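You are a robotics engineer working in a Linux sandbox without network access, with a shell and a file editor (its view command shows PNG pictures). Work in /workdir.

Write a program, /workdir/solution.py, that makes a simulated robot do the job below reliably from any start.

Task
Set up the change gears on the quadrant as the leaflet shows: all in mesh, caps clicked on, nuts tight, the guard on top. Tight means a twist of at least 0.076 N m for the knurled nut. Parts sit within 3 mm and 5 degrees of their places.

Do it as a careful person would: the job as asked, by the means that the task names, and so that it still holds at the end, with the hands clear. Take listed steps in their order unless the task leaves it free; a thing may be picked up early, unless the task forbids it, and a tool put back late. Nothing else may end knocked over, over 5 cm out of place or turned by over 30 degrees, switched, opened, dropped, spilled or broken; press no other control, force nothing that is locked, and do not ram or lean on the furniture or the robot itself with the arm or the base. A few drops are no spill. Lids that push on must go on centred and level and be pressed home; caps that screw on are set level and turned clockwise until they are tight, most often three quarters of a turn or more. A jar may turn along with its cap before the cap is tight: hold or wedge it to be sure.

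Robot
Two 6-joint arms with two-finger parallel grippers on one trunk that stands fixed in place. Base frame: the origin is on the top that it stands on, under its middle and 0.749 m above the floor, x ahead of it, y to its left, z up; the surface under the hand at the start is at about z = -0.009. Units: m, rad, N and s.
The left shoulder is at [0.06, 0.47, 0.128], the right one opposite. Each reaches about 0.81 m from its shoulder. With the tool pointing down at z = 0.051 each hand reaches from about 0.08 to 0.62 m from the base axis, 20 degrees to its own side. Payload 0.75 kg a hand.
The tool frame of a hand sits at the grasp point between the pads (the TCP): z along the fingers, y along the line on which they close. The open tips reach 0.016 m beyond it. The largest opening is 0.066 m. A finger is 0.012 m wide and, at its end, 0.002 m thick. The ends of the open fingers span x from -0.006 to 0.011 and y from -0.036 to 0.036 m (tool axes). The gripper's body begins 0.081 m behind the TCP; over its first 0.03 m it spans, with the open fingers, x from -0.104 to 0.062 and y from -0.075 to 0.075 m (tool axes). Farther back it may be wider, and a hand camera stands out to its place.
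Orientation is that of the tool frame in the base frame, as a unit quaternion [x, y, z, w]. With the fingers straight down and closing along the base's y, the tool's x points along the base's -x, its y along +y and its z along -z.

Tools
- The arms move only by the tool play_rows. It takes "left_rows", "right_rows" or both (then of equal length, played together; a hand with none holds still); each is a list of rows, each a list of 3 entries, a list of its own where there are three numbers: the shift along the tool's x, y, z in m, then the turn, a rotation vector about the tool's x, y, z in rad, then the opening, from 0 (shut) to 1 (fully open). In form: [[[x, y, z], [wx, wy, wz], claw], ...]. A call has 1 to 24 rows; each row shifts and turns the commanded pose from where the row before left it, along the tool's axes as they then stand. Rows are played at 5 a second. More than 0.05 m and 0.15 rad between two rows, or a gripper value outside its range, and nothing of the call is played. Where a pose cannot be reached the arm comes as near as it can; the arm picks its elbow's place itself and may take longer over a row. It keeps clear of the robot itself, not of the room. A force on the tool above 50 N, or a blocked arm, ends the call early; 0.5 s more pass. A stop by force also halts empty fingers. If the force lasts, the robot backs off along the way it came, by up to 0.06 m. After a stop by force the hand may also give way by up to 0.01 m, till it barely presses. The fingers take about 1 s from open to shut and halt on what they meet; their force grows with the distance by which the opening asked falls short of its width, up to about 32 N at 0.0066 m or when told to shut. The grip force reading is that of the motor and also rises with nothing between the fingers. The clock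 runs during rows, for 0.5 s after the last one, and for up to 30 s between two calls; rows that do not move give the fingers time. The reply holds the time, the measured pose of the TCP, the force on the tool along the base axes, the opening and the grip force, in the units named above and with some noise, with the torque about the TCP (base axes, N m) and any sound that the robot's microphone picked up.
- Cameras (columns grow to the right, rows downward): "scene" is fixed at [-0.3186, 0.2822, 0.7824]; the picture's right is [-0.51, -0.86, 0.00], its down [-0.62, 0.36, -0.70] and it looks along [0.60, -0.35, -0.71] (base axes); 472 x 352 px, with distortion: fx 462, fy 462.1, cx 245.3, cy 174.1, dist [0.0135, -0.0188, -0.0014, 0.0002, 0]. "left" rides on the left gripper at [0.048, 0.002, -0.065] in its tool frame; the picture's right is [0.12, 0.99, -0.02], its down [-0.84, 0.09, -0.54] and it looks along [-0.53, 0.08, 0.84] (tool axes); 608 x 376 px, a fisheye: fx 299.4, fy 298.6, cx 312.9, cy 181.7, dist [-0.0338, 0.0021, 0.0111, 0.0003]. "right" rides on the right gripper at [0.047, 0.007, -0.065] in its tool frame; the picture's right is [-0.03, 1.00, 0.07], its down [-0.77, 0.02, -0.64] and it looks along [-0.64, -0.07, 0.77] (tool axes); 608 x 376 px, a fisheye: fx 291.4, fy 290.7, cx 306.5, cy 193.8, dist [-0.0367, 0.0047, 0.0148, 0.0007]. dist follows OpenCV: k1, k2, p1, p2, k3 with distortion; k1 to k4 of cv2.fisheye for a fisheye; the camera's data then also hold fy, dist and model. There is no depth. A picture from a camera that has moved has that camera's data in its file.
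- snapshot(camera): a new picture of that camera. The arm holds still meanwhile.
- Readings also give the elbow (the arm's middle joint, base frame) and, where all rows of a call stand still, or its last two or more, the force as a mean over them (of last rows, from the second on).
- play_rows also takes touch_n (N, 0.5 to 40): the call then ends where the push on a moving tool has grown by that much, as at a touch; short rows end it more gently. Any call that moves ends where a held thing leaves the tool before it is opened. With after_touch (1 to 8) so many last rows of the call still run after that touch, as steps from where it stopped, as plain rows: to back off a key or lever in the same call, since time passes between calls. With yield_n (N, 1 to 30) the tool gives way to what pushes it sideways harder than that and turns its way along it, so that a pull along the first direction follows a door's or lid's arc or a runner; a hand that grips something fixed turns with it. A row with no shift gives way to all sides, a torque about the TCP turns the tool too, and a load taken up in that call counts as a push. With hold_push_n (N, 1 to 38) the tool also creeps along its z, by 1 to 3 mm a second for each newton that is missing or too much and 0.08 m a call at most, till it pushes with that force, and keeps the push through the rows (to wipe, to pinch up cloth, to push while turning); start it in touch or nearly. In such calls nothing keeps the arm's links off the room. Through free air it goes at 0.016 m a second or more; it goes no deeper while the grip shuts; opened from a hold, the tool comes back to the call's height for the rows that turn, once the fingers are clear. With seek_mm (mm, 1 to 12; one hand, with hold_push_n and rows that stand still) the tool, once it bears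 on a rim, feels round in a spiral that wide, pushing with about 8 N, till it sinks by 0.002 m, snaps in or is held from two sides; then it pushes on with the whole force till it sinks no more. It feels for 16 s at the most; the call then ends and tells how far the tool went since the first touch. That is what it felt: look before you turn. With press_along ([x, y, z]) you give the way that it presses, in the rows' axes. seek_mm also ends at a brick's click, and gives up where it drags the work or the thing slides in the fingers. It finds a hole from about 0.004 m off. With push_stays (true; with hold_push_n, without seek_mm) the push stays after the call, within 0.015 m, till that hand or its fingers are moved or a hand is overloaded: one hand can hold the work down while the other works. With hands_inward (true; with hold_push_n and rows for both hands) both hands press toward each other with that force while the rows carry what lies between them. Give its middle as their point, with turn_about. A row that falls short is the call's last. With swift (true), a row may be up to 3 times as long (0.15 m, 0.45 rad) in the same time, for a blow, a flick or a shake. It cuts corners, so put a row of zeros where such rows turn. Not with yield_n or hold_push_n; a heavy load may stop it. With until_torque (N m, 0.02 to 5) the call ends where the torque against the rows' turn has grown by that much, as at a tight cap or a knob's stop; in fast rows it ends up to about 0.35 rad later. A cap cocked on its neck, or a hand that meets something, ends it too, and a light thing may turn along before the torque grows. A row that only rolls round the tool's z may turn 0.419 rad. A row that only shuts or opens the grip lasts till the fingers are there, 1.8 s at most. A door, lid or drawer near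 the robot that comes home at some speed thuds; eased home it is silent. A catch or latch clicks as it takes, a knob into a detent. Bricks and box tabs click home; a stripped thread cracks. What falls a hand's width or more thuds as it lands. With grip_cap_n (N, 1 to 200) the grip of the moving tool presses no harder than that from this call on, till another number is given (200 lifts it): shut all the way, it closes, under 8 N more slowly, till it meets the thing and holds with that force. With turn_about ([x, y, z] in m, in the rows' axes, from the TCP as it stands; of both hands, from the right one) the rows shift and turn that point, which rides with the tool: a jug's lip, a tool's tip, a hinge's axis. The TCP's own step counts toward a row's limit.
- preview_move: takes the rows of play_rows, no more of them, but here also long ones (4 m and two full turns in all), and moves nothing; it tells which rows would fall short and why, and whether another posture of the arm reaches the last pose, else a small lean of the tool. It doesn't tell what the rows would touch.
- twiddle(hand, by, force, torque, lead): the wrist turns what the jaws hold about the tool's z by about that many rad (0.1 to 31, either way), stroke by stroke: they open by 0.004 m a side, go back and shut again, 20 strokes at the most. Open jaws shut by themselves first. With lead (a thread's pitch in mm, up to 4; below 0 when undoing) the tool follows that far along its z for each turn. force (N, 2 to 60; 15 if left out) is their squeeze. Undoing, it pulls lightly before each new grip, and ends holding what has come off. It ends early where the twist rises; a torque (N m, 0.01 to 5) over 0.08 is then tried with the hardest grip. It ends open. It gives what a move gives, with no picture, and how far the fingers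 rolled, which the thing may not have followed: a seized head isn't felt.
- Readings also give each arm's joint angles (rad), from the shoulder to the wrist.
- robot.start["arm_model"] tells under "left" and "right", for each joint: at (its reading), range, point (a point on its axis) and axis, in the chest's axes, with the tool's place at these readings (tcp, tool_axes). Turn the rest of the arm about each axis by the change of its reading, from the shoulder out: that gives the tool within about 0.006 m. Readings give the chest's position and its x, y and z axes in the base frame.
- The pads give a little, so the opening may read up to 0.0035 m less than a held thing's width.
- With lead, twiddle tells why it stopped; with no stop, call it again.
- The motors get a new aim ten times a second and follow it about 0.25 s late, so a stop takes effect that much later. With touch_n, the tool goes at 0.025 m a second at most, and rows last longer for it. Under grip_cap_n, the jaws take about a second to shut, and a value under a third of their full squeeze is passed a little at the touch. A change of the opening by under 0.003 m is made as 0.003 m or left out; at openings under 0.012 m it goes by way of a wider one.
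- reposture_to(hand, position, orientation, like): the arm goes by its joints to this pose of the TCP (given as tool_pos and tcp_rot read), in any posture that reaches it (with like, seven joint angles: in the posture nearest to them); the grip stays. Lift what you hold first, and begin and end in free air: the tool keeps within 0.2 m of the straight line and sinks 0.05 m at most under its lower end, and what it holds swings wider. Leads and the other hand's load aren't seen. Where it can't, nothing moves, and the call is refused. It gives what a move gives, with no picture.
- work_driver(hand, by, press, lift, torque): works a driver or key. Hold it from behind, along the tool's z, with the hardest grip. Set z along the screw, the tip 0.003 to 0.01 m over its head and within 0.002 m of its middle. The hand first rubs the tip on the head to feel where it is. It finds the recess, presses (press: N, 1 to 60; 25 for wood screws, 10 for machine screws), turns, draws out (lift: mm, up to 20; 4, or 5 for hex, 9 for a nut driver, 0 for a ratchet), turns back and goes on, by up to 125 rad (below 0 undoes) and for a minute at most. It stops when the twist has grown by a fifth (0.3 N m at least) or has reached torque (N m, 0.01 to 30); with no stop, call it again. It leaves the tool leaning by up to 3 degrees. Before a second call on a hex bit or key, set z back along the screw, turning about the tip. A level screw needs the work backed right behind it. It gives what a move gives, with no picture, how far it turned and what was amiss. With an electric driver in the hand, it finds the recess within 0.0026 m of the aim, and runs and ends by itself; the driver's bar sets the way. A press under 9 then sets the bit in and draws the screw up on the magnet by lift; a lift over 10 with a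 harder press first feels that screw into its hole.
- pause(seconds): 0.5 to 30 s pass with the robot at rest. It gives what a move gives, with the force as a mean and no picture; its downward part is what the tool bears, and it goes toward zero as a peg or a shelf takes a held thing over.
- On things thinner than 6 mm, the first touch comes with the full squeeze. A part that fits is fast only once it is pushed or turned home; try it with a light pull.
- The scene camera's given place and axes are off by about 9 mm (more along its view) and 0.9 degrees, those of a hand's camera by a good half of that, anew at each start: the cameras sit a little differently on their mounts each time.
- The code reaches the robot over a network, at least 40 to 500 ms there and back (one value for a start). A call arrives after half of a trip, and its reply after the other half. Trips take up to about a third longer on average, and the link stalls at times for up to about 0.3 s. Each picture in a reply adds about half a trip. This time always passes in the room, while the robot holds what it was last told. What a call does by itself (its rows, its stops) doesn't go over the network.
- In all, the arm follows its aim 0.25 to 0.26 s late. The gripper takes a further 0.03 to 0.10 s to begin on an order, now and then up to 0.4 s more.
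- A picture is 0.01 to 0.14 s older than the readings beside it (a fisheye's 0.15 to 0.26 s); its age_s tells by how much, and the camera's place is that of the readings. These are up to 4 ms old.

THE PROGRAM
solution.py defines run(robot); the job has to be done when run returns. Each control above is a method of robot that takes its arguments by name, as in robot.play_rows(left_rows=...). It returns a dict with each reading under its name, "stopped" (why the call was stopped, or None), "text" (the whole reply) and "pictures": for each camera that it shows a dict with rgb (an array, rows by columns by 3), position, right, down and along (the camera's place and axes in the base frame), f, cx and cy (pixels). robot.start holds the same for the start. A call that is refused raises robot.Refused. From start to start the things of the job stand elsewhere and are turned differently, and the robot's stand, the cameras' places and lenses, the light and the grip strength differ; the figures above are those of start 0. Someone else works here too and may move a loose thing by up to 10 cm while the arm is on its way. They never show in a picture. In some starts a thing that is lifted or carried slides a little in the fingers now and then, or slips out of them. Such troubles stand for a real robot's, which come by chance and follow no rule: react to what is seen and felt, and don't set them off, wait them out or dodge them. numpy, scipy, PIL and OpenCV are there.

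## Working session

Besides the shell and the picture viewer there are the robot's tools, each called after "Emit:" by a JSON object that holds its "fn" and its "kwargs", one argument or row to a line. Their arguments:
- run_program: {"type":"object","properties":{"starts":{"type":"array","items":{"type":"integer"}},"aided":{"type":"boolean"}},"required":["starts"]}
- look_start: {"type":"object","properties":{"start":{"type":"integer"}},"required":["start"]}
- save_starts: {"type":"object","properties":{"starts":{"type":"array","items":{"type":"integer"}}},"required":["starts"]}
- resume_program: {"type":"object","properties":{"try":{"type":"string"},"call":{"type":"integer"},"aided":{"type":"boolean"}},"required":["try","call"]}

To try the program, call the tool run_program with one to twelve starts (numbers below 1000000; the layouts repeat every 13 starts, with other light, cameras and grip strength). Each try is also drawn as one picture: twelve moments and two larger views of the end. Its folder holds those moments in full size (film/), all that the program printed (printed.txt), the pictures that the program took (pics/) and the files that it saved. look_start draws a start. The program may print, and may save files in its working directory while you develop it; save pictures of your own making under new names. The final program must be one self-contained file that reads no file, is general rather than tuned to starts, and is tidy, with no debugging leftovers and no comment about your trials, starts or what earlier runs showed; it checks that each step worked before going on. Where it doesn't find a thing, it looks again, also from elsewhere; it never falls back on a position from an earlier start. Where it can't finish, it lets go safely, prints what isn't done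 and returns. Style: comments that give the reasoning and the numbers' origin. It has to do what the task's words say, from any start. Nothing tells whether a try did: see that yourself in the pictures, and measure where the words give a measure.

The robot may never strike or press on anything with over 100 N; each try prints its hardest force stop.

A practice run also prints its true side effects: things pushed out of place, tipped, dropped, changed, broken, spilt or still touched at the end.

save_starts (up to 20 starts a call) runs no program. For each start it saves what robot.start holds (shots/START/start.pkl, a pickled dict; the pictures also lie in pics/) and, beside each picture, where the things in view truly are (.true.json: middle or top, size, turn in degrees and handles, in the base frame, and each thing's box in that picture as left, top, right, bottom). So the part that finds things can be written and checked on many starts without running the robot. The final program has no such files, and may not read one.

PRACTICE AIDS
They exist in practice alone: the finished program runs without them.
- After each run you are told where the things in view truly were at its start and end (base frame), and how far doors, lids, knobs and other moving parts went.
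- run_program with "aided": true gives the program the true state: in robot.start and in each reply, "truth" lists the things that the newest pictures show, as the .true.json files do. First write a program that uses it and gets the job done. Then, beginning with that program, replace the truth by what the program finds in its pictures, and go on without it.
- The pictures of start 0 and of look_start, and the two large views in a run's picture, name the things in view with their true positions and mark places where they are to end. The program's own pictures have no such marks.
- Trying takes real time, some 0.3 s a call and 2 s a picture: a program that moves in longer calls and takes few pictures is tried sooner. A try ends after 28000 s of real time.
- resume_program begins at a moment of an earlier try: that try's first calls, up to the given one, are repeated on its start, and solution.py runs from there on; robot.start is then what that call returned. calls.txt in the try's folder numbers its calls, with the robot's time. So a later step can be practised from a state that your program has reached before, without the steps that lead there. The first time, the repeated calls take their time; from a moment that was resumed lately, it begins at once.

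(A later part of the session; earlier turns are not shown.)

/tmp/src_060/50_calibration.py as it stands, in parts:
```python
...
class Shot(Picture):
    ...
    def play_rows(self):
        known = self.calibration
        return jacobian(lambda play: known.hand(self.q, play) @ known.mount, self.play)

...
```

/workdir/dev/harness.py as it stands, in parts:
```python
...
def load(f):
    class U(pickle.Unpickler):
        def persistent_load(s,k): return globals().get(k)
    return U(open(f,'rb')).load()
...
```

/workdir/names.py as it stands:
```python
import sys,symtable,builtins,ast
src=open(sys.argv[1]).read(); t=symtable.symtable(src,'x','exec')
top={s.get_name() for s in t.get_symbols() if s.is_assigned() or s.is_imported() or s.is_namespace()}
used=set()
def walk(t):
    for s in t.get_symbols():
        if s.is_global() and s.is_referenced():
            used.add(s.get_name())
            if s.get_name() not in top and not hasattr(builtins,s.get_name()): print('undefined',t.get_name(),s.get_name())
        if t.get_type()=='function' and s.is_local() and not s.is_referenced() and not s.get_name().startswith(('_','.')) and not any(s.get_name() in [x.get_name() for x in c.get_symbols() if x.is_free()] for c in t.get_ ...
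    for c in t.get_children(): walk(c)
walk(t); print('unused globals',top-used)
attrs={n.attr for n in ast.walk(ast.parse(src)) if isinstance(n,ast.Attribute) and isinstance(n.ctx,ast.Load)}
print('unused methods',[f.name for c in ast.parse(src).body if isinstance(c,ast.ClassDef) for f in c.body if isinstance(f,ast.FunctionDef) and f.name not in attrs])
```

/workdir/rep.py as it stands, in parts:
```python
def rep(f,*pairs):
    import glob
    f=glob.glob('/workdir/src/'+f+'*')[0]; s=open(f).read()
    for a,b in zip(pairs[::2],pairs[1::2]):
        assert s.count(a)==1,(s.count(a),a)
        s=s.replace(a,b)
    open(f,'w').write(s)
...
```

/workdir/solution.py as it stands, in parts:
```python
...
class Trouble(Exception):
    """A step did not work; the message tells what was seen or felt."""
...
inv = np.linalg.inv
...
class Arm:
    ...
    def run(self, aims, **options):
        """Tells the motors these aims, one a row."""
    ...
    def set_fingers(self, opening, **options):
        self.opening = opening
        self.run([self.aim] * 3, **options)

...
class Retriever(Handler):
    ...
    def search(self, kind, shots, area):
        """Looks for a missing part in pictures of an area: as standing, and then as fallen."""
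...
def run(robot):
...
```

Emit:
{"fn": "resume_program", "kwargs": {
  "try": "062_start89",
  "call": 1174
}}

```text
start 89: the program ran to its end; ended at 1702 s after 2 calls; force stops 0; side effects: the hand isn't clear of train nut0; picture: runs/064_start89/film.png
truly, at the start (base frame, m): black change wheel middle [0.27, 0.376, 0.002], turned 105.0 degrees; red change wheel middle [0.036, -0.307, 0.002], turned -113.0 degrees; gold change wheel middle [0.169, 0.141, 0.002], turned 63.0 degrees; green change wheel middle [0.412, 0.176, 0.002], turned -125.0 degrees; silver change wheel middle [0.12, -0.018, 0.002], turned -79.0 degrees; blue change wheel middle [0.27, 0.221, 0.002], turned 106.0 degrees; keyed sleeve middle [0.274, -0.295, 0.008], turned -33.0 degrees; keyed sleeve middle [0.182, -0.317, 0.008], turned 171.0 degrees; keyed sleeve middle [0.211, -0.465, 0.008], turned -172.0 degrees; keyed sleeve middle [0.443, -0.189, 0.008], turned 133.0 degrees; spacing collar middle [0.038, 0.217, 0.002], turned -71.0 degrees; spacing collar middle [0.14, -0.101, 0.002], turned 58.0 degrees; gear guard middle [0.375, 0.02, 0.01], turned 130.0 degrees; knurled nut middle [0.21, -0.357, 0.007], turned 44.0 degrees; retaining cap middle [0.134, 0.061, 0.002], turned -168.0 degrees; knurled nut middle [0.068, -0.102, 0.007], turned 76.0 degrees
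truly, at the end (base frame, m): black change wheel middle [0.234, 0.002, 0.019], turned -151.0 degrees; red change wheel middle [0.245, -0.036, 0.019], turned -100.0 degrees; green change wheel middle [0.237, -0.109, 0.019], turned -112.0 degrees; silver change wheel middle [0.246, -0.036, 0.028], turned -106.0 degrees; blue change wheel middle [0.225, -0.071, 0.028], turned -122.0 degrees; spacing collar middle [0.237, -0.109, 0.028], turned -116.0 degrees; spacing collar middle [0.234, 0.002, 0.028], turned -150.0 degrees; gear guard middle [0.375, 0.02, 0.01], turned 130.0 degrees; knurled nut middle [0.237, -0.11, 0.044], turned 90.0 degrees; retaining cap middle [0.225, -0.071, 0.039], turned -165.0 degrees; knurled nut middle [0.234, 0.002, 0.044], turned 118.0 degrees; retaining cap middle [0.246, -0.036, 0.039], turned 80.0 degrees; calculator middle [0.639, 0.411, 0.007], turned -77.0 degrees; leaflet middle [0.611, -0.21, 0.138], turned -98.0 degrees
None ['time_s: 1700.8', 'right_tool_pos: [0.236, -0.11, 0.0546]', 'right_tcp_rot: [0.993, 0.121, 0.011, 0.013]', 'right_wrist_force: [-0.8, 0.5, 0.1]', 'right_mean force: [-0.29, -0.05, 0.64]', 'right_torque: [-0.06, -0.04, 0.0]', 'right_finger_gap: 0.0333', 'right_grasp_force: 0.1', 'right_joint angles: [1.133, 0.281, 0.0, 1.794, -0.04, 1.077, -2.232]', 'right_elbow: [0.1198, -0.343, 0.3999]', "right hand out of reach, approached as far as the arm can: row 1 (row 1: the arm can't take that pose from this posture; short by 0.0 m and 0.052 rad)", "right joints allow a turn about the tool's z of: [5.236, -0.698]"]
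None ['time_s: 1702.1', 'right_tool_pos: [0.2351, -0.1112, 0.0811]', 'right_tcp_rot: [0.993, 0.119, 0.006, 0.022]', 'right_wrist_force: [0.0, 1.0, -4.4]', 'right_torque: [0.21, -0.14, 0.03]', 'right_finger_gap: 0.0333', 'right_grasp_force: 0.2', 'right_joint angles: [1.134, 0.25, 0.0, 1.745, -0.038, 1.178, -2.232]', 'right_elbow: [0.1159, -0.3509, 0.404]', "right joints allow a turn about the tool's z of: [5.236, -0.698]"]
```

```bash
cd /workdir && cp /tmp/final_060.py solution.py && wc -l solution.py
```

```text
2505 solution.py
```

```bash
cd /workdir && cat > /tmp/chk.py <<'EOF'
import pickle,glob,numpy as np
from scipy.spatial.transform import Rotation as R
for d in sorted(glob.glob('/workdir/runs/059_*')):
    L=pickle.load(open(d+'/log.pkl','rb'))
    tw=[int(l.split()[0]) for l in open(d+'/trace.txt') if len(l.split())>1 and l.split()[1]=='twist']
    ends=[n for n in tw if n+1 not in tw and n+2 not in tw]
    starts=[n for n in tw if n-1 not in tw and n-2 not in tw]
    D={n:(name,kw,r) for n,name,kw,r in L}
    print(d[-12:])
    for s,e in zip(starts,ends):
        side='left' if 'left_rows' in D[s][1] else 'right'
        C=R.from_quat(D[s-1][2][side+'_tcp_rot']); out=[]
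        for n in range(s,e+9):
            name,kw,r=D[n]
            if name!='play_rows' or side+'_rows' not in kw: continue
            for row in kw[side+'_rows']: C=C*R.from_rotvec(row[1])
            err=(R.from_quat(r[side+'_tcp_rot']).inv()*C).as_rotvec()
            if n>=e-1 or n==s+5: out.append('%s%.3f/%.2f'%('*' if n==e+1 else '',err[2],r[side+'_torque'][2]))
        print('  ',side,' '.join(out))
EOF
python /tmp/chk.py; grep -n "def tighten" -A32 src/*.py | cut -c1-140; cmp solution.py /tmp/final_060.py
```

```text
/059_start60
   right 0.002/0.02 0.022/0.21 0.031/0.27 *0.007/0.02 -0.007/-0.03 -0.002/0.00 0.008/0.04 0.007/0.04
   right 0.005/0.03 0.025/0.18 0.036/0.30 *0.004/0.02 0.009/0.01 -0.001/0.00 0.008/0.00 0.012/-0.02
/059_start65
   right 0.006/0.00 0.031/0.25 0.060/0.50 *0.008/0.06 -0.001/0.00 -0.001/0.03 0.009/-0.02 0.009/0.01
   right 0.002/-0.01 0.025/0.16 0.056/0.44 *0.009/0.03 0.001/0.01 0.011/0.01 0.009/0.01 0.007/0.00
/059_start74
   right 0.001/0.01 0.023/0.20 0.052/0.39 *0.008/0.04 -0.001/-0.02 -0.001/-0.01 0.005/0.02 0.004/-0.01 0.007/0.02
   right 0.004/0.00 0.019/0.14 0.042/0.36 *0.004/0.05 -0.002/0.01 0.009/-0.01 0.007/0.04 0.002/0.01
/059_start75
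   left -0.002/-0.03 0.010/0.04 0.038/0.30 *0.039/0.02 0.002/0.02 0.007/0.01 0.003/-0.02 0.002/-0.03
   right 0.013/-0.01 0.027/0.18 0.040/0.23 *0.012/0.03 0.009/0.05 0.005/0.02 0.014/0.00 0.014/0.00
/059_start76
   right 0.004/0.01 0.014/0.07 0.043/0.35 *0.045/-0.02 0.006/0.04 0.003/-0.01 0.008/0.05 0.005/-0.02
   right 0.003/-0.03 0.015/0.10 0.040/0.25 *0.008/0.10 0.002/0.01 0.008/0.02 0.009/-0.01 0.012/0.03
src/95_job.py:253:    def tighten(self, nut):
src/95_job.py-254-        """Runs a nut down stroke by stroke and nips it up, for that with the nut in the middle of
src/95_job.py-255-        the pads: pads that slip long walk off it."""
src/95_job.py-256-        arm, seat, run_home = self.busy, nut.pose, False
src/95_job.py-257-        arm.opening = opening_for(nut)
src/95_job.py-258-        hand = self.wound_back(arm, seat, seat @ hands_round(nut, 0.0)[0])
src/95_job.py-259-        for count in range(18):
src/95_job.py-260-            arm.roll_to(arm.joints(hand)[5])
src/95_job.py-261-            clarity, height, _ = self.see_on_stud(arm, nut)
src/95_job.py-262-            if clarity < SEEN:
src/95_job.py-263-                raise Trouble("the nut is no longer on its stud")
src/95_job.py-264-            nipping = run_home and height < SEATED
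src/95_job.py-265-            grip = raised(hand, height) @ shift(x=-3 * MM * nipping)
src/95_job.py-266-            arm.settle(grip, 1 * MM, 2 * MM)
src/95_job.py-267-            if nipping:
src/95_job.py-268-                tight, run_home = self.nip_up(arm, seat, grip), False
src/95_job.py-269-            else:
src/95_job.py-270-                arm.set_fingers(0.0)
src/95_job.py-271-                # Nine strokes are more than its six turns, even if the pads slip unfelt.
src/95_job.py-272-                tight, run_home = False, self.run_down(arm, seat, grip) or count >= 8
src/95_job.py-273-            arm.set_fingers(opening_for(nut))
src/95_job.py-274-            if tight:
src/95_job.py-275-                arm.fly(raised(arm.pose, VIEW_HEIGHT), GENTLE)
src/95_job.py-276-                self.see_on_stud(arm, nut) #DEV
src/95_job.py-277-                return
src/95_job.py-278-        raise Trouble("the nut doesn't come tight")
src/95_job.py-279-
src/95_job.py-280-    def carry_out(self, step):
src/95_job.py-281-        """Does a step, with new tries where it fails."""
src/95_job.py-282-        self.jams = 0
src/95_job.py-283-        for arm in self.arms:
src/95_job.py-284-            arm.heard = ""
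src/95_job.py-285-        for _ in range(10):
```

```bash
cd /workdir && grep -n "set_fingers(" src/*.py | cut -c1-150; grep -n "class Trouble" -A2 src/*.py; grep -n "out of reach\" in" -B3 -A5 src/*.py | cut -c1-170; grep -n "def set_fingers" -A4 src/*.py; cat rep.py
```

```text
src/70_arm.py:200:    def set_fingers(self, opening, **options):
src/80_workshop.py:98:            arm.set_fingers(FULL_GAP)
src/90_handling.py:169:        arm.set_fingers(0.0)
src/90_handling.py:221:        arm.set_fingers(opening_for(arm.load, inv(arm.grip)))
src/90_handling.py:265:                    arm.set_fingers(min(FULL_GAP, arm.gap + 2 * FINGER_ROOM))
src/95_job.py:192:        arm.set_fingers(0.0)
src/95_job.py:241:        arm.set_fingers(0.0)
src/95_job.py:270:                arm.set_fingers(0.0)
src/95_job.py:273:            arm.set_fingers(opening_for(nut))
src/10_geometry.py:28:class Trouble(Exception):
src/10_geometry.py-29-    """A step did not work; the message tells what was seen or felt."""
src/10_geometry.py-30-
src/70_arm.py-83-                self.note(self.call(self.robot.play_rows, **self.rows(some, self.aim), **options))
src/70_arm.py-84-            except self.robot.Refused as refusal:
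src/70_arm.py-85-                raise Trouble(f"the robot refused a move: {refusal}") from refusal
src/70_arm.py:86:            if self.reply["stopped"] or "out of reach" in self.reply["text"]:
src/70_arm.py-87-                self.aim, self.bias = self.q, np.zeros(6)   # the robot goes on from where it stands
src/70_arm.py-88-                raise Trouble(self.reply["stopped"] or f"a pose is out of the {self.side} reach")
src/70_arm.py-89-            self.aim = some[-1]
src/70_arm.py-90-
src/70_arm.py-91-    def way(self, start, end, shares):
src/70_arm.py:200:    def set_fingers(self, opening, **options):
src/70_arm.py-201-        self.opening = opening
src/70_arm.py-202-        self.run([self.aim] * 3, **options)
src/70_arm.py-203-
src/70_arm.py-204-    def shoot(self):
def rep(f,*pairs):
    import glob
    f=glob.glob('/workdir/src/'+f+'*')[0]; s=open(f).read()
    for a,b in zip(pairs[::2],pairs[1::2]):
        assert s.count(a)==1,(s.count(a),a)
        s=s.replace(a,b)
    open(f,'w').write(s)
def cut(f,a,b,new):
    import glob
    f=glob.glob('/workdir/src/'+f+'*')[0]; s=open(f).read()
    assert s.count(a)==1,(s.count(a),a)
    i=s.index(a); j=s.index(b,i+1) if b else len(s)
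    open(f,'w').write(s[:i]+new+s[j:])
```

```bash
cd /workdir && PYTHONPATH=. python - <<'EOF'
from rep import *
rep('10','''    """A step did not work; the message tells what was seen or felt."""
''','''    """A step did not work; the message tells what was seen or felt."""


class OutOfReach(Trouble):
    """A hand came only near to the pose that it was told."""
''')
rep('70','''                raise Trouble(self.reply["stopped"] or f"a pose is out of the {self.side} reach")
''','''                if self.reply["stopped"]:
                    raise Trouble(self.reply["stopped"])
                raise OutOfReach(f"a pose is out of the {self.side} hand's reach")
''','''    def set_fingers(self, opening, **options):
        self.opening = opening
        self.run([self.aim] * 3, **options)
''','''    def set_fingers(self, opening):
        """Moves the fingers alone. What they let go of may have held the wrist back by some
        degrees; the robot tells that as a pose out of reach, but it does no harm."""
        self.opening = opening
        with contextlib.suppress(OutOfReach):
            self.run([self.aim] * 3)
''')
EOF
./fin && diff /tmp/final_060.py solution.py; awk 'length>100' solution.py; python names.py solution.py | grep -v 'unused local'; python -c "import solution" && cp solution.py /tmp/final_065.py && cp -r src /tmp/src_065
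```

```text
  2514  15749 124188 solution.py
unused globals {'run', '_'}
unused methods []
```

Emit:
{"fn": "run_program", "kwargs": {
  "starts": [90,91,92,93,94]
}}

```text
start 90: the program ran to its end; ended at 1946 s after 1370 calls; force stops 0; side effects: none; picture: runs/065_start90/film.png
truly, at the start (base frame, m): black change wheel middle [0.169, 0.203, 0.005], turned -106.0 degrees; red change wheel middle [0.201, -0.572, 0.005], turned 121.0 degrees; gold change wheel middle [0.382, 0.124, 0.005], turned -123.0 degrees; green change wheel middle [0.436, -0.326, 0.005], turned 24.0 degrees; silver change wheel middle [0.288, -0.401, 0.005], turned 82.0 degrees; blue change wheel middle [0.143, 0.09, 0.005], turned 160.0 degrees; keyed sleeve middle [0.347, -0.295, 0.012], turned -119.0 degrees; keyed sleeve middle [0.249, -0.275, 0.012], turned 69.0 degrees; keyed sleeve middle [0.187, -0.123, 0.012], turned -116.0 degrees; keyed sleeve middle [0.171, -0.391, 0.012], turned -58.0 degrees; spacing collar middle [0.404, 0.223, 0.005], turned -147.0 degrees; spacing collar middle [0.247, 0.046, 0.005], turned 111.0 degrees; gear guard middle [0.376, -0.14, 0.014], turned -105.0 degrees; knurled nut middle [0.372, -0.389, 0.01], turned -180.0 degrees; retaining cap middle [0.292, 0.12, 0.005], turned -168.0 degrees; knurled nut middle [-0.004, -0.265, 0.01], turned -139.0 degrees
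truly, at the end (base frame, m): black change wheel middle [0.247, -0.045, 0.023], turned -81.0 degrees; red change wheel middle [0.263, -0.083, 0.023], turned 70.0 degrees; green change wheel middle [0.26, -0.16, 0.023], turned -50.0 degrees; silver change wheel middle [0.263, -0.083, 0.033], turned 67.0 degrees; blue change wheel middle [0.245, -0.121, 0.033], turned -121.0 degrees; spacing collar middle [0.247, -0.045, 0.033], turned -82.0 degrees; gear guard middle [0.254, -0.108, 0.078], turned -92.0 degrees; knurled nut middle [0.26, -0.161, 0.049], turned 120.0 degrees; retaining cap middle [0.244, -0.121, 0.044], turned 139.0 degrees; knurled nut middle [0.248, -0.045, 0.049], turned 79.0 degrees; retaining cap middle [0.263, -0.083, 0.044], turned -16.0 degrees; clipboard middle [0.537, -0.59, 0.009], turned -105.0 degrees; calculator middle [0.602, 0.376, 0.009], turned -89.0 degrees
guard on the posts: the guard is not where it was
The gears are set up: the caps clicked on, the nuts tight and the guard on top.

start 91: the program ran to its end; ended at 2014 s after 1344 calls; force stops 0; side effects: none; picture: runs/065_start91/film.png
truly, at the start (base frame, m): black change wheel middle [0.164, 0.181, -0.004], turned -174.0 degrees; red change wheel middle [0.288, -0.539, -0.004], turned -106.0 degrees; gold change wheel middle [0.168, 0.043, -0.004], turned 132.0 degrees; green change wheel middle [0.258, 0.22, -0.004], turned 57.0 degrees; silver change wheel middle [0.19, 0.266, -0.004], turned 175.0 degrees; blue change wheel middle [0.433, 0.233, -0.004], turned -151.0 degrees; keyed sleeve middle [0.489, -0.334, 0.003], turned -168.0 degrees; keyed sleeve middle [0.508, -0.201, 0.003], turned -52.0 degrees; keyed sleeve middle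 [0.354, -0.233, 0.003], turned 129.0 degrees; keyed sleeve middle [0.3, -0.202, 0.003], turned 155.0 degrees; spacing collar middle [0.18, -0.077, -0.004], turned -68.0 degrees; spacing collar middle [0.443, 0.152, -0.004], turned -93.0 degrees; gear guard middle [0.437, -0.013, 0.005], turned -101.0 degrees; knurled nut middle [0.321, -0.279, 0.002], turned -13.0 degrees; retaining cap middle [0.156, 0.003, -0.003], turned -156.0 degrees; knurled nut middle [0.365, -0.384, 0.002], turned -61.0 degrees
truly, at the end (base frame, m): black change wheel middle [0.259, 0.0, 0.014], turned 104.0 degrees; red change wheel middle [0.28, -0.035, 0.014], turned -124.0 degrees; gold change wheel middle [0.268, -0.075, 0.014], turned -114.0 degrees; green change wheel middle [0.29, -0.112, 0.014], turned -124.0 degrees; silver change wheel middle [0.28, -0.035, 0.024], turned -124.0 degrees; blue change wheel middle [0.268, -0.075, 0.024], turned -114.0 degrees; keyed sleeve middle [0.268, -0.075, 0.017], turned -113.0 degrees; keyed sleeve middle [0.28, -0.035, 0.017], turned -126.0 degrees; spacing collar middle [0.259, 0.0, 0.024], turned 106.0 degrees; spacing collar middle [0.289, -0.112, 0.024], turned -125.0 degrees; gear guard middle [0.275, -0.06, 0.069], turned -83.0 degrees; knurled nut middle [0.259, 0.0, 0.04], turned -106.0 degrees; retaining cap middle [0.28, -0.035, 0.035], turned -179.0 degrees; knurled nut middle [0.29, -0.112, 0.04], turned -120.0 degrees; retaining cap middle [0.268, -0.076, 0.035], turned 148.0 degrees; calculator middle [0.543, 0.405, 0.0], turned -71.0 degrees
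nut on stud 1: the nut is not where it was
The gears are set up: the caps clicked on, the nuts tight and the guard on top.

start 92: the program ran to its end; ended at 2431 s after 1335 calls; force stops 0; side effects: none; picture: runs/065_start92/film.png
truly, at the start (base frame, m): black change wheel middle [0.336, 0.115, 0.001], turned -55.0 degrees; red change wheel middle [0.049, 0.2, 0.001], turned -119.0 degrees; gold change wheel middle [0.217, 0.301, 0.001], turned -174.0 degrees; green change wheel middle [0.229, 0.095, 0.001], turned 118.0 degrees; silver change wheel middle [0.086, -0.033, 0.001], turned 177.0 degrees; blue change wheel middle [0.119, 0.24, 0.001], turned -176.0 degrees; keyed sleeve middle [0.328, -0.244, 0.007], turned 170.0 degrees; keyed sleeve middle [0.384, -0.327, 0.007], turned 73.0 degrees; keyed sleeve middle [0.253, -0.226, 0.007], turned -88.0 degrees; keyed sleeve middle [0.301, -0.323, 0.007], turned 91.0 degrees; spacing collar middle [0.266, -0.274, 0.001], turned 167.0 degrees; spacing collar middle [0.414, -0.264, 0.001], turned -137.0 degrees; gear guard middle [0.394, -0.034, 0.009], turned -72.0 degrees; knurled nut middle [0.354, -0.483, 0.006], turned -179.0 degrees; retaining cap middle [0.13, 0.013, 0.001], turned -23.0 degrees; knurled nut middle [0.082, -0.158, 0.006], turned 107.0 degrees
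truly, at the end (base frame, m): black change wheel middle [0.222, -0.016, 0.018], turned -107.0 degrees; red change wheel middle [0.247, -0.047, 0.018], turned -122.0 degrees; green change wheel middle [0.266, -0.119, 0.018], turned -114.0 degrees; silver change wheel middle [0.247, -0.047, 0.028], turned -121.0 degrees; blue change wheel middle [0.24, -0.088, 0.028], turned -125.0 degrees; keyed sleeve middle [0.247, -0.047, 0.021], turned -125.0 degrees; keyed sleeve middle [0.265, -0.12, 0.021], turned -113.0 degrees; keyed sleeve middle [0.222, -0.016, 0.021], turned -109.0 degrees; keyed sleeve middle [0.24, -0.088, 0.021], turned -127.0 degrees; spacing collar middle [0.222, -0.016, 0.028], turned -106.0 degrees; gear guard middle [0.245, -0.072, 0.071], turned -76.0 degrees; knurled nut middle [0.265, -0.12, 0.043], turned -149.0 degrees; retaining cap middle [0.247, -0.047, 0.038], turned -47.0 degrees; knurled nut middle [0.223, -0.016, 0.043], turned 50.0 degrees; retaining cap middle [0.24, -0.088, 0.038], turned -64.0 degrees; calculator middle [0.363, 0.463, 0.005], turned -75.0 degrees
red wheel on stud 2: stopped in row 8 (left hand): the held thing left the tool; the commanded pose is now the measured one
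gold wheel on stud 3: a pose is out of the left hand's reach
The gears are set up: the caps clicked on, the nuts tight and the guard on top.

start 93: the program ran to its end; ended at 2206 s after 1308 calls; force stops 0; side effects: none; picture: runs/065_start93/film.png
truly, at the start (base frame, m): black change wheel middle [0.071, -0.326, 0.003], turned -129.0 degrees; red change wheel middle [0.321, 0.058, 0.003], turned 14.0 degrees; gold change wheel middle [0.134, -0.174, 0.003], turned 159.0 degrees; green change wheel middle [0.146, 0.197, 0.003], turned -137.0 degrees; silver change wheel middle [0.36, 0.154, 0.003], turned -8.0 degrees; blue change wheel middle [0.156, 0.063, 0.003], turned 175.0 degrees; keyed sleeve middle [0.352, -0.39, 0.01], turned -90.0 degrees; keyed sleeve middle [0.168, -0.111, 0.01], turned 18.0 degrees; keyed sleeve middle [0.287, -0.177, 0.01], turned 153.0 degrees; keyed sleeve middle [0.247, -0.212, 0.01], turned 177.0 degrees; spacing collar middle [0.236, 0.176, 0.003], turned -100.0 degrees; spacing collar middle [0.178, -0.234, 0.003], turned -103.0 degrees; gear guard middle [0.383, -0.113, 0.012], turned -101.0 degrees; knurled nut middle [0.264, -0.339, 0.009], turned 170.0 degrees; retaining cap middle [0.413, 0.221, 0.004], turned 120.0 degrees; knurled nut middle [0.328, -0.017, 0.009], turned -94.0 degrees
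truly, at the end (base frame, m): black change wheel middle [0.227, -0.002, 0.021], turned -87.0 degrees; red change wheel middle [0.241, -0.039, 0.021], turned -119.0 degrees; green change wheel middle [0.237, -0.114, 0.021], turned -135.0 degrees; silver change wheel middle [0.241, -0.039, 0.03], turned -120.0 degrees; blue change wheel middle [0.222, -0.075, 0.03], turned -102.0 degrees; keyed sleeve middle [0.237, -0.114, 0.024], turned -135.0 degrees; keyed sleeve middle [0.227, -0.002, 0.024], turned -84.0 degrees; keyed sleeve middle [0.222, -0.075, 0.024], turned -101.0 degrees; spacing collar middle [0.227, -0.002, 0.03], turned -86.0 degrees; spacing collar middle [0.237, -0.113, 0.03], turned -136.0 degrees; gear guard middle [0.232, -0.062, 0.074], turned -93.0 degrees; knurled nut middle [0.237, -0.114, 0.046], turned -77.0 degrees; retaining cap middle [0.241, -0.039, 0.041], turned 57.0 degrees; knurled nut middle [0.227, -0.002, 0.046], turned 1.0 degrees; retaining cap middle [0.222, -0.075, 0.041], turned -79.0 degrees; clipboard middle [0.522, -0.568, 0.008], turned -98.0 degrees
The gears are set up: the caps clicked on, the nuts tight and the guard on top.

start 94: the program ran to its end; ended at 2033 s after 1321 calls; force stops 0; side effects: none; picture: runs/065_start94/film.png
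truly, at the start (base frame, m): black change wheel middle [0.279, 0.183, -0.004], turned 96.0 degrees; red change wheel middle [0.144, 0.047, -0.004], turned -68.0 degrees; gold change wheel middle [0.185, 0.238, -0.004], turned 101.0 degrees; green change wheel middle [0.325, 0.328, -0.004], turned 128.0 degrees; silver change wheel middle [0.321, -0.148, -0.004], turned -150.0 degrees; blue change wheel middle [0.243, -0.161, -0.004], turned 12.0 degrees; keyed sleeve middle [0.078, -0.178, 0.003], turned 116.0 degrees; keyed sleeve middle [0.32, -0.382, 0.003], turned -14.0 degrees; keyed sleeve middle [0.411, -0.145, 0.003], turned 88.0 degrees; keyed sleeve middle [0.227, -0.331, 0.003], turned -126.0 degrees; spacing collar middle [0.491, -0.227, -0.004], turned -111.0 degrees; spacing collar middle [0.506, 0.213, -0.004], turned -42.0 degrees; gear guard middle [0.377, 0.047, 0.005], turned -78.0 degrees; knurled nut middle [0.19, -0.087, 0.002], turned -177.0 degrees; retaining cap middle [0.135, -0.009, -0.003], turned 24.0 degrees; knurled nut middle [0.153, -0.154, 0.002], turned 55.0 degrees
truly, at the end (base frame, m): black change wheel middle [0.252, 0.077, 0.014], turned -118.0 degrees; red change wheel middle [0.271, 0.042, 0.014], turned 84.0 degrees; green change wheel middle [0.276, -0.035, 0.014], turned 49.0 degrees; silver change wheel middle [0.27, 0.042, 0.024], turned 78.0 degrees; blue change wheel middle [0.256, 0.002, 0.024], turned -108.0 degrees; spacing collar middle [0.276, -0.035, 0.024], turned 51.0 degrees; spacing collar middle [0.252, 0.077, 0.024], turned -120.0 degrees; gear guard middle [0.264, 0.016, 0.069], turned -86.0 degrees; knurled nut middle [0.252, 0.078, 0.04], turned -125.0 degrees; retaining cap middle [0.271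, 0.041, 0.035], turned 47.0 degrees; knurled nut middle [0.276, -0.036, 0.04], turned 31.0 degrees; retaining cap middle [0.256, 0.002, 0.035], turned -180.0 degrees; calculator middle [0.576, 0.48, 0.001], turned -33.0 degrees; clipboard middle [0.613, -0.447, 0.001], turned -87.0 degrees
The gears are set up: the caps clicked on, the nuts tight and the guard on top.
```

```bash
cd /workdir && diff /tmp/final_060.py solution.py; cmp solution.py /tmp/final_065.py; ./nt 59; cat > /tmp/nutyaw.py <<'EOF'
import pickle,glob,re,collections
out=collections.defaultdict(list)
for f in sorted(glob.glob('/workdir/runs/*/log.pkl')):
    try: L=pickle.load(open(f,'rb'))
    except Exception: continue
    st=int(re.search(r'start(\d+)',f).group(1)); last=None
    for e in L[::-1]:
        r=e[-1]
        T=[t for t in (r.get('truth') or []) if 'nut' in t['name'] and 0.035<t['centre'][2]<0.052] if isinstance(r,dict) else []
        if len(T)==2: last=sorted(T,key=lambda t:-t['centre'][1]); break
    if last: out[st%13].append((f.split('/')[-2],[(round(t['yaw']),round(t['centre'][2]*1000,1)) for t in last]))
for k in sorted(out): print(k,out[k])
EOF
python /tmp/nutyaw.py
```

```text
31a32,35
> class OutOfReach(Trouble):
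>     """A hand came only near to the pose that it was told."""
> 
> 
1400c1404,1406
<                 raise Trouble(self.reply["stopped"] or f"a pose is out of the {self.side} reach")
---
>                 if self.reply["stopped"]:
>                     raise Trouble(self.reply["stopped"])
>                 raise OutOfReach(f"a pose is out of the {self.side} hand's reach")
1511c1517,1519
<     def set_fingers(self, opening, **options):
---
>     def set_fingers(self, opening):
>         """Moves the fingers alone. What they let go of may have held the wrist back by some
>         degrees; the robot tells that as a pose out of reach, but it does no harm."""
1513c1521,1522
<         self.run([self.aim] * 3, **options)
---
>         with contextlib.suppress(OutOfReach):
>             self.run([self.aim] * 3)
059_start60
   s s s s s s s! @-138 N(0.02) 9 9 7 9 10 11 2 19 25 @-151
   s s s s s s s! @175 N(0.02) 10 9 16 28 @171
059_start65
   s! @-81 @-81 s s s s s s s! @-76 N(0.03) 2 12 20 12 11 11 22 47 @-88
   s s s s s s s! @-119 N(0.02) 14 42 @-120
059_start74
   s s s s s s s! @180 N(0.01) 6 6 8 8 19 38 @171
   s! @-16 @-16 s s s s s s! @-81 N(0.02) 8 12 6 11 16 5 11 12 34 @-97
059_start75
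   s! @-155 @-155 s s s s s s s s! @-148 TR @-148 @-148 s! @-143 N(-0.01) 6 6 10 4 6 32 @-152
   s! @-119 @-119 s s s s s s s s! @-111 N(-0.02) 8 6 4 2 20 11 20 25 @-118
059_start76
   s s s s s s s! @131 N(-0.01) 3 6 6 2 10 6 8 36 @117
   s s s s s s s! @102 N(0.00) 0 -1 5 0 10 25 @92Traceback (most recent call last):
  File "/tmp/nutyaw.py", line 8, in <module>
    r=e[-1]
      ~^^^^
KeyError: -1
```

```bash
cd /workdir && sed -i 's/        r=e\[-1\]/        r=e[-1] if not isinstance(e,dict) else {}/' /tmp/nutyaw.py && python /tmp/nutyaw.py
```

```text
0 [('024_start0', [(-83, 40.0), (-121, 40.0)]), ('036_start26', [(-82, 40.0), (-120, 40.0)]), ('040_start52', [(-81, 40.0), (-120, 40.0)]), ('059_start65', [(-88, 40.0), (-120, 40.0)])]
1 [('025_start1', [(54, 43.0), (-153, 43.0)]), ('028_start40', [(55, 43.0), (-149, 43.0)]), ('036_start27', [(53, 43.0), (-144, 43.0)]), ('040_start105', [(54, 43.0), (-153, 43.0)]), ('049_start66', [(54, 43.0), (-154, 43.0)])]
2 [('025_start2', [(1, 46.0), (-72, 46.0)]), ('028_start41', [(3, 46.0), (-73, 46.0)]), ('032_start15', [(3, 46.0), (-78, 46.0)]), ('040_start54', [(1, 46.0), (-73, 46.0)])]
3 [('024_start3', [(70, 40.0), (165, 40.0)])]
4 [('024_start4', [(125, 44.0), (-55, 44.0)])]
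5 [('025_start5', [(-118, 43.0), (-124, 43.0)]), ('036_start31', [(-119, 43.0), (-124, 43.0)]), ('041_start109', [(-119, 43.0), (-119, 43.0)]), ('049_start31', [(-119, 43.0), (-121, 43.0)])]
6 [('041_start19', [(-45, 40.0), (-175, 40.0)]), ('049_start58', [(-45, 40.0), (-176, 40.0)])]
7 [('026_start7', [(109, 43.0), (156, 43.0)]), ('032_start20', [(102, 43.0), (9, 43.0)]), ('041_start111', [(101, 43.0), (156, 43.0)])]
8 [('025_start8', [(-152, 43.0), (170, 43.0)]), ('041_start112', [(-156, 43.0), (173, 43.0)]), ('049_start112', [(-152, 43.0), (172, 43.0)]), ('059_start60', [(-151, 43.0), (171, 43.0)])]
9 [('028_start48', [(90, 40.0), (-96, 40.0)]), ('040_start35', [(172, 40.0), (-96, 40.0)]), ('059_start74', [(171, 40.0), (-97, 40.0)])]
10 [('026_start10', [(-153, 41.0), (-118, 41.0)]), ('041_start101', [(-151, 41.0), (-119, 41.0)]), ('059_start75', [(-152, 41.0), (-118, 41.0)])]
11 [('026_start11', [(118, 44.0), (89, 44.0)]), ('036_start37', [(-154, 44.0), (90, 44.0)]), ('059_start76', [(117, 44.0), (92, 44.0)])]
12 [('028_start51', [(83, 49.0), (120, 49.0)]), ('040_start103', [(80, 49.0), (120, 49.0)])]
```

```bash
cd /workdir && python - <<'EOF'
for d in ['065_start94','060_start81','065_start91','060_start78']:
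    L=[l.split() for l in open(f'runs/{d}/calls.txt') if l[0].isdigit()]
    L=[(int(l[0]),float(l[1]),l[3]) for l in L]
    out=[];run=[]
    for (n0,t0,_),(n,t,k) in zip(L,L[1:]):
        if k=='play_rows' and t-t0<1.75: run.append((n,round(t-t0,1)))
        else:
            if len(run)>7 and n>len(L)-420: out.append((run[0][0],run[-1][0],[r[1] for r in run],round(t-t0,1)))
            run=[]
    print(d)
    for o in out: print('  ',o)
EOF
```

```text
065_start94
   (900, 907, [1.0, 1.0, 1.0, 1.0, 1.1, 1.0, 1.0, 1.0], 0.1)
   (920, 927, [1.5, 1.4, 1.0, 1.1, 1.0, 1.0, 1.0, 1.6], 2.0)
   (979, 986, [1.5, 1.0, 1.0, 1.0, 1.0, 1.0, 1.0, 1.6], 2.0)
   (1009, 1017, [1.4, 1.0, 1.0, 1.1, 1.0, 1.0, 1.0, 1.0, 1.2], 1.8)
   (1128, 1143, [1.5, 1.6, 1.0, 1.0, 1.1, 1.0, 1.0, 1.0, 1.4, 1.0, 1.0, 1.0, 1.0, 1.0, 1.1, 1.4], 2.0)
   (1257, 1267, [1.0, 1.0, 1.0, 1.0, 1.0, 1.0, 1.4, 1.1, 1.0, 1.0, 1.0], 1.9)
   (1304, 1312, [1.0, 1.0, 1.0, 1.0, 1.0, 1.0, 1.0, 1.1, 1.0], 0.1)
060_start81
   (1169, 1182, [1.1, 1.0, 1.0, 1.1, 1.0, 1.1, 1.4, 1.0, 1.0, 1.1, 1.0, 1.1, 1.0, 1.4], 2.1)
   (1255, 1262, [1.1, 1.0, 1.0, 1.1, 1.0, 1.1, 1.2, 1.4], 2.1)
   (1399, 1409, [1.1, 1.2, 1.1, 1.0, 1.0, 1.1, 1.4, 1.1, 1.0, 1.0, 1.1], 1.8)
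   (1454, 1466, [1.1, 1.0, 1.1, 1.0, 1.1, 1.0, 1.0, 1.1, 1.0, 1.1, 1.0, 1.0, 1.1], 0.1)
065_start91
   (992, 999, [1.0, 1.1, 1.0, 1.0, 1.0, 1.0, 1.1, 1.0], 0.1)
   (1164, 1180, [1.4, 1.4, 1.0, 1.0, 1.1, 1.0, 1.0, 1.0, 1.4, 1.0, 1.0, 1.0, 1.0, 1.1, 1.0, 1.0, 1.4], 2.2)
   (1270, 1288, [1.2, 1.6, 1.0, 1.0, 1.0, 1.1, 1.0, 1.0, 1.4, 1.0, 1.0, 1.0, 1.1, 1.0, 1.0, 1.0, 1.0, 1.0, 1.4], 2.1)
060_start78
   (973, 980, [1.6, 1.1, 1.2, 1.1, 1.2, 1.1, 1.4, 1.5], 2.2)
   (1053, 1060, [1.1, 1.2, 1.1, 1.2, 1.1, 1.1, 1.2, 1.2], 0.4)
   (1227, 1241, [1.2, 1.1, 1.1, 1.1, 1.2, 1.1, 1.6, 1.1, 1.2, 1.1, 1.2, 1.1, 1.2, 1.1, 1.6], 2.1)
   (1331, 1343, [1.6, 1.7, 1.1, 1.2, 1.1, 1.2, 1.1, 1.2, 1.5, 1.1, 1.2, 1.2, 1.5], 2.2)
```

```bash
cd /workdir && cat > solution.py <<'EOF'
def run(robot):
    s = min(("left", "right"), key=lambda s: robot.start[s + "_tool_pos"][2])
    print(s, robot.start[s + "_torque"], robot.start[s + "_finger_gap"])
    out = []
    for k in range(24):
        r = robot.play_rows(**{s + "_rows": [[[0,0.0001,0.0025*(k==0)],[0,0,0.035],0.0],[[0,0,0],[0,0,0],0.0]]})
        out.append(r[s + "_torque"][2])
    print(out)
    robot.play_rows(**{s + "_rows": [[[0,0,0],[0,0,0],0.55]]*3})
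    robot.snapshot(camera=s)
EOF
```

```text
(no output)
```

Emit:
{"fn": "resume_program", "kwargs": {
  "try": "065_start94",
  "call": 1136
}}

```text
start 94: the program ran to its end; ended at 1722 s after 26 calls; force stops 0; side effects: the hand isn't clear of train; picture: runs/066_start94/film.png
truly, at the start (base frame, m): black change wheel middle [0.279, 0.183, -0.004], turned 96.0 degrees; red change wheel middle [0.144, 0.047, -0.004], turned -68.0 degrees; gold change wheel middle [0.185, 0.238, -0.004], turned 101.0 degrees; green change wheel middle [0.325, 0.328, -0.004], turned 128.0 degrees; silver change wheel middle [0.321, -0.148, -0.004], turned -150.0 degrees; blue change wheel middle [0.243, -0.161, -0.004], turned 12.0 degrees; keyed sleeve middle [0.078, -0.178, 0.003], turned 116.0 degrees; keyed sleeve middle [0.32, -0.382, 0.003], turned -14.0 degrees; keyed sleeve middle [0.411, -0.145, 0.003], turned 88.0 degrees; keyed sleeve middle [0.227, -0.331, 0.003], turned -126.0 degrees; spacing collar middle [0.491, -0.227, -0.004], turned -111.0 degrees; spacing collar middle [0.506, 0.213, -0.004], turned -42.0 degrees; gear guard middle [0.377, 0.047, 0.005], turned -78.0 degrees; knurled nut middle [0.19, -0.087, 0.002], turned -177.0 degrees; retaining cap middle [0.135, -0.009, -0.003], turned 24.0 degrees; knurled nut middle [0.153, -0.154, 0.002], turned 55.0 degrees
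truly, at the end (base frame, m): black change wheel middle [0.252, 0.077, 0.014], turned -118.0 degrees; red change wheel middle [0.271, 0.042, 0.014], turned 84.0 degrees; green change wheel middle [0.276, -0.035, 0.014], turned 49.0 degrees; silver change wheel middle [0.27, 0.042, 0.024], turned 78.0 degrees; blue change wheel middle [0.256, 0.002, 0.024], turned -108.0 degrees; keyed sleeve middle [0.276, -0.036, 0.017], turned 51.0 degrees; keyed sleeve middle [0.252, 0.077, 0.017], turned -119.0 degrees; spacing collar middle [0.276, -0.035, 0.024], turned 51.0 degrees; spacing collar middle [0.252, 0.077, 0.024], turned -120.0 degrees; gear guard middle [0.377, 0.047, 0.005], turned -78.0 degrees; knurled nut middle [0.252, 0.078, 0.04], turned -125.0 degrees; retaining cap middle [0.271, 0.041, 0.035], turned 47.0 degrees; knurled nut middle [0.153, -0.154, 0.002], turned 55.0 degrees; retaining cap middle [0.256, 0.002, 0.035], turned -180.0 degrees; clipboard middle [0.613, -0.447, 0.001], turned -87.0 degrees; leaflet middle [0.665, -0.057, 0.124], turned -83.0 degrees
left [-0.18, -0.12, -0.06] 0.0247
[0.13, 0.09, 0.08, 0.12, 0.14, 0.42, 0.5, 0.46, 0.45, 0.4, 0.47, 0.38, 0.33, 0.25, 0.34, 0.35, 0.4, 0.47, 0.41, 0.41, 0.43, 0.36, 0.34, 0.41]
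```

```bash
cd /workdir && cp /tmp/final_065.py solution.py && wc -l solution.py
```

```text
2514 solution.py
```

Emit:
{"fn": "run_program", "kwargs": {
  "starts": [95,96,97,98,99]
}}

```text
start 95: the program ran to its end; ended at 1951 s after 1301 calls; force stops 0; side effects: none; picture: runs/067_start95/film.png
truly, at the start (base frame, m): black change wheel middle [0.122, 0.011, 0.0], turned 172.0 degrees; red change wheel middle [0.2, 0.319, 0.0], turned 91.0 degrees; gold change wheel middle [0.3, -0.445, 0.0], turned -124.0 degrees; green change wheel middle [0.45, 0.355, 0.0], turned -70.0 degrees; silver change wheel middle [0.181, -0.297, 0.0], turned 70.0 degrees; blue change wheel middle [0.141, 0.156, 0.0], turned -123.0 degrees; keyed sleeve middle [0.369, -0.202, 0.007], turned 17.0 degrees; keyed sleeve middle [0.172, -0.01, 0.007], turned -77.0 degrees; keyed sleeve middle [0.198, -0.164, 0.007], turned 162.0 degrees; keyed sleeve middle [0.25, -0.228, 0.007], turned 46.0 degrees; spacing collar middle [0.368, 0.215, 0.0], turned 52.0 degrees; spacing collar middle [0.021, 0.091, 0.0], turned 79.0 degrees; gear guard middle [0.393, 0.031, 0.009], turned -63.0 degrees; knurled nut middle [0.363, -0.313, 0.006], turned 9.0 degrees; retaining cap middle [0.255, 0.331, 0.001], turned -83.0 degrees; knurled nut middle [0.463, -0.199, 0.006], turned -176.0 degrees
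truly, at the end (base frame, m): black change wheel middle [0.235, 0.042, 0.018], turned -106.0 degrees; red change wheel middle [0.256, 0.007, 0.018], turned -147.0 degrees; green change wheel middle [0.266, -0.069, 0.018], turned 56.0 degrees; silver change wheel middle [0.256, 0.007, 0.028], turned -149.0 degrees; blue change wheel middle [0.244, -0.033, 0.028], turned 73.0 degrees; spacing collar middle [0.235, 0.042, 0.028], turned -106.0 degrees; spacing collar middle [0.265, -0.069, 0.028], turned 52.0 degrees; gear guard middle [0.251, -0.018, 0.073], turned -83.0 degrees; knurled nut middle [0.266, -0.07, 0.044], turned -58.0 degrees; retaining cap middle [0.256, 0.007, 0.039], turned -116.0 degrees; knurled nut middle [0.235, 0.042, 0.044], turned 127.0 degrees; retaining cap middle [0.244, -0.033, 0.039], turned 85.0 degrees; calculator middle [0.421, 0.486, 0.005], turned -27.0 degrees; clipboard middle [0.614, -0.437, 0.004], turned -82.0 degrees
The gears are set up: the caps clicked on, the nuts tight and the guard on top.

start 96: the program ran to its end; ended at 1980 s after 1278 calls; force stops 0; side effects: none; picture: runs/067_start96/film.png
truly, at the start (base frame, m): black change wheel middle [0.459, 0.114, -0.001], turned 62.0 degrees; red change wheel middle [0.186, 0.469, -0.001], turned 14.0 degrees; gold change wheel middle [0.341, 0.231, -0.001], turned 95.0 degrees; green change wheel middle [0.343, 0.315, -0.001], turned 174.0 degrees; silver change wheel middle [0.358, 0.134, -0.001], turned 174.0 degrees; blue change wheel middle [0.356, 0.415, -0.001], turned -63.0 degrees; keyed sleeve middle [0.385, 0.054, 0.006], turned -4.0 degrees; keyed sleeve middle [0.384, -0.095, 0.006], turned -165.0 degrees; keyed sleeve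 middle [0.345, -0.019, 0.006], turned -16.0 degrees; keyed sleeve middle [0.216, -0.205, 0.006], turned -76.0 degrees; spacing collar middle [0.13, -0.058, -0.001], turned 17.0 degrees; spacing collar middle [0.312, -0.134, -0.001], turned -9.0 degrees; gear guard middle [0.15, 0.155, 0.008], turned -75.0 degrees; knurled nut middle [0.193, -0.003, 0.004], turned 40.0 degrees; retaining cap middle [0.381, -0.204, -0.001], turned 121.0 degrees; knurled nut middle [0.183, -0.309, 0.004], turned -31.0 degrees
truly, at the end (base frame, m): black change wheel middle [0.259, 0.112, 0.017], turned 109.0 degrees; red change wheel middle [0.274, 0.075, 0.017], turned 142.0 degrees; green change wheel middle [0.27, -0.003, 0.017], turned -118.0 degrees; silver change wheel middle [0.273, 0.075, 0.027], turned 140.0 degrees; blue change wheel middle [0.255, 0.036, 0.027], turned -123.0 degrees; spacing collar middle [0.259, 0.112, 0.027], turned 109.0 degrees; spacing collar middle [0.27, -0.002, 0.027], turned -119.0 degrees; gear guard middle [0.264, 0.051, 0.072], turned -93.0 degrees; knurled nut middle [0.259, 0.113, 0.043], turned -119.0 degrees; retaining cap middle [0.255, 0.037, 0.038], turned 146.0 degrees; knurled nut middle [0.271, -0.003, 0.043], turned -124.0 degrees; retaining cap middle [0.274, 0.075, 0.038], turned -27.0 degrees; clipboard middle [0.54, -0.439, 0.003], turned -94.0 degrees; calculator middle [0.564, 0.482, 0.004], turned -49.0 degrees
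sleeve on stud 3: the sleeve is not where it was
The gears are set up: the caps clicked on, the nuts tight and the guard on top.

start 97: the program ran to its end; ended at 1874 s after 1292 calls; force stops 0; side effects: none; picture: runs/067_start97/film.png
truly, at the start (base frame, m): black change wheel middle [0.032, 0.089, -0.004], turned -148.0 degrees; red change wheel middle [0.152, 0.128, -0.004], turned -105.0 degrees; gold change wheel middle [0.048, 0.165, -0.004], turned 135.0 degrees; green change wheel middle [0.37, 0.331, -0.004], turned -81.0 degrees; silver change wheel middle [0.368, -0.081, -0.004], turned 40.0 degrees; blue change wheel middle [0.333, 0.415, -0.004], turned 96.0 degrees; keyed sleeve middle [0.25, -0.251, 0.003], turned -88.0 degrees; keyed sleeve middle [0.169, -0.263, 0.003], turned -148.0 degrees; keyed sleeve middle [0.137, -0.095, 0.003], turned -103.0 degrees; keyed sleeve middle [0.282, -0.146, 0.003], turned 92.0 degrees; spacing collar middle [0.278, 0.485, -0.004], turned -31.0 degrees; spacing collar middle [0.261, -0.068, -0.004], turned 179.0 degrees; gear guard middle [0.406, 0.123, 0.005], turned -76.0 degrees; knurled nut middle [0.21, -0.085, 0.001], turned 24.0 degrees; retaining cap middle [0.347, -0.019, -0.004], turned -117.0 degrees; knurled nut middle [0.323, -0.117, 0.001], turned -90.0 degrees
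truly, at the end (base frame, m): black change wheel middle [0.242, 0.158, 0.014], turned -70.0 degrees; red change wheel middle [0.26, 0.122, 0.014], turned 115.0 degrees; green change wheel middle [0.263, 0.044, 0.014], turned -125.0 degrees; silver change wheel middle [0.26, 0.122, 0.024], turned 120.0 degrees; blue change wheel middle [0.244, 0.082, 0.024], turned -108.0 degrees; spacing collar middle [0.263, 0.044, 0.024], turned -126.0 degrees; spacing collar middle [0.242, 0.158, 0.024], turned -71.0 degrees; gear guard middle [0.253, 0.097, 0.069], turned -87.0 degrees; knurled nut middle [0.242, 0.159, 0.04], turned -45.0 degrees; retaining cap middle [0.244, 0.083, 0.035], turned -125.0 degrees; knurled nut middle [0.263, 0.045, 0.04], turned -176.0 degrees; retaining cap middle [0.26, 0.122, 0.035], turned -57.0 degrees; clipboard middle [0.561, -0.362, 0.0], turned -95.0 degrees
The gears are set up: the caps clicked on, the nuts tight and the guard on top.

start 98: the program ran to its end; ended at 2040 s after 1257 calls; force stops 0; side effects: none; picture: runs/067_start98/film.png
truly, at the start (base frame, m): black change wheel middle [0.152, -0.295, -0.001], turned 43.0 degrees; red change wheel middle [0.407, 0.181, -0.001], turned -81.0 degrees; gold change wheel middle [0.355, 0.319, -0.001], turned -161.0 degrees; green change wheel middle [0.288, 0.497, -0.001], turned 169.0 degrees; silver change wheel middle [0.338, -0.209, -0.001], turned 2.0 degrees; blue change wheel middle [0.288, 0.421, -0.001], turned 163.0 degrees; keyed sleeve middle [0.19, -0.207, 0.006], turned -72.0 degrees; keyed sleeve middle [0.172, 0.085, 0.006], turned 29.0 degrees; keyed sleeve middle [0.182, -0.122, 0.006], turned -126.0 degrees; keyed sleeve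 middle [0.175, -0.06, 0.006], turned 177.0 degrees; spacing collar middle [0.32, -0.269, -0.001], turned 1.0 degrees; spacing collar middle [0.092, 0.138, -0.001], turned 32.0 degrees; gear guard middle [0.432, -0.001, 0.008], turned -64.0 degrees; knurled nut middle [0.244, -0.091, 0.005], turned -92.0 degrees; retaining cap middle [0.011, -0.136, 0.0], turned -45.0 degrees; knurled nut middle [0.149, 0.014, 0.005], turned 179.0 degrees
truly, at the end (base frame, m): black change wheel middle [0.272, 0.107, 0.017], turned 125.0 degrees; red change wheel middle [0.285, 0.069, 0.017], turned 128.0 degrees; green change wheel middle [0.279, -0.007, 0.017], turned -134.0 degrees; silver change wheel middle [0.285, 0.069, 0.027], turned 125.0 degrees; blue change wheel middle [0.265, 0.032, 0.027], turned -108.0 degrees; spacing collar middle [0.272, 0.107, 0.027], turned 121.0 degrees; gear guard middle [0.275, 0.046, 0.071], turned -95.0 degrees; knurled nut middle [0.279, -0.007, 0.043], turned 156.0 degrees; retaining cap middle [0.265, 0.032, 0.038], turned -131.0 degrees; knurled nut middle [0.272, 0.107, 0.043], turned 104.0 degrees; retaining cap middle [0.285, 0.069, 0.038], turned -73.0 degrees; clipboard middle [0.543, -0.493, 0.003], turned -93.0 degrees; calculator middle [0.587, 0.524, 0.004], turned -55.0 degrees
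The gears are set up: the caps clicked on, the nuts tight and the guard on top.

start 99: the program ran to its end; ended at 2624 s after 1415 calls; force stops 0; side effects: none; picture: runs/067_start99/film.png
truly, at the start (base frame, m): black change wheel middle [0.518, 0.283, -0.002], turned -7.0 degrees; red change wheel middle [0.481, 0.11, -0.002], turned -96.0 degrees; gold change wheel middle [0.481, -0.248, -0.002], turned -151.0 degrees; green change wheel middle [0.221, 0.345, -0.002], turned 178.0 degrees; silver change wheel middle [0.19, 0.044, -0.002], turned 119.0 degrees; blue change wheel middle [0.288, 0.169, -0.002], turned -114.0 degrees; keyed sleeve middle [0.184, -0.019, 0.006], turned 41.0 degrees; keyed sleeve middle [0.272, -0.213, 0.006], turned -59.0 degrees; keyed sleeve middle [0.198, -0.403, 0.006], turned 101.0 degrees; keyed sleeve middle [0.34, -0.26, 0.006], turned -55.0 degrees; spacing collar middle [0.466, 0.174, -0.002], turned 7.0 degrees; spacing collar middle [0.092, -0.046, -0.002], turned -65.0 degrees; gear guard middle [0.374, 0.012, 0.007], turned 94.0 degrees; knurled nut middle [0.042, -0.199, 0.004], turned -26.0 degrees; retaining cap middle [0.487, -0.162, -0.001], turned 50.0 degrees; knurled nut middle [0.34, -0.334, 0.004], turned -117.0 degrees
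truly, at the end (base frame, m): black change wheel middle [0.267, 0.053, 0.016], turned 110.0 degrees; red change wheel middle [0.283, 0.015, 0.016], turned -95.0 degrees; green change wheel middle [0.282, -0.062, 0.016], turned 126.0 degrees; silver change wheel middle [0.283, 0.015, 0.026], turned -98.0 degrees; blue change wheel middle [0.265, -0.024, 0.026], turned -109.0 degrees; spacing collar middle [0.283, -0.063, 0.026], turned 130.0 degrees; spacing collar middle [0.266, 0.052, 0.026], turned 109.0 degrees; gear guard middle [0.275, -0.01, 0.071], turned 90.0 degrees; knurled nut middle [0.266, 0.053, 0.043], turned -152.0 degrees; retaining cap middle [0.283, 0.015, 0.038], turned 68.0 degrees; knurled nut middle [0.282, -0.062, 0.043], turned 172.0 degrees; retaining cap middle [0.265, -0.023, 0.038], turned 157.0 degrees; calculator middle [0.544, 0.47, 0.003], turned -48.0 degrees; clipboard middle [0.565, -0.49, 0.003], turned -96.0 degrees
green wheel on stud 4: the green wheel is not where it was
The gears are set up: the caps clicked on, the nuts tight and the guard on top.
```

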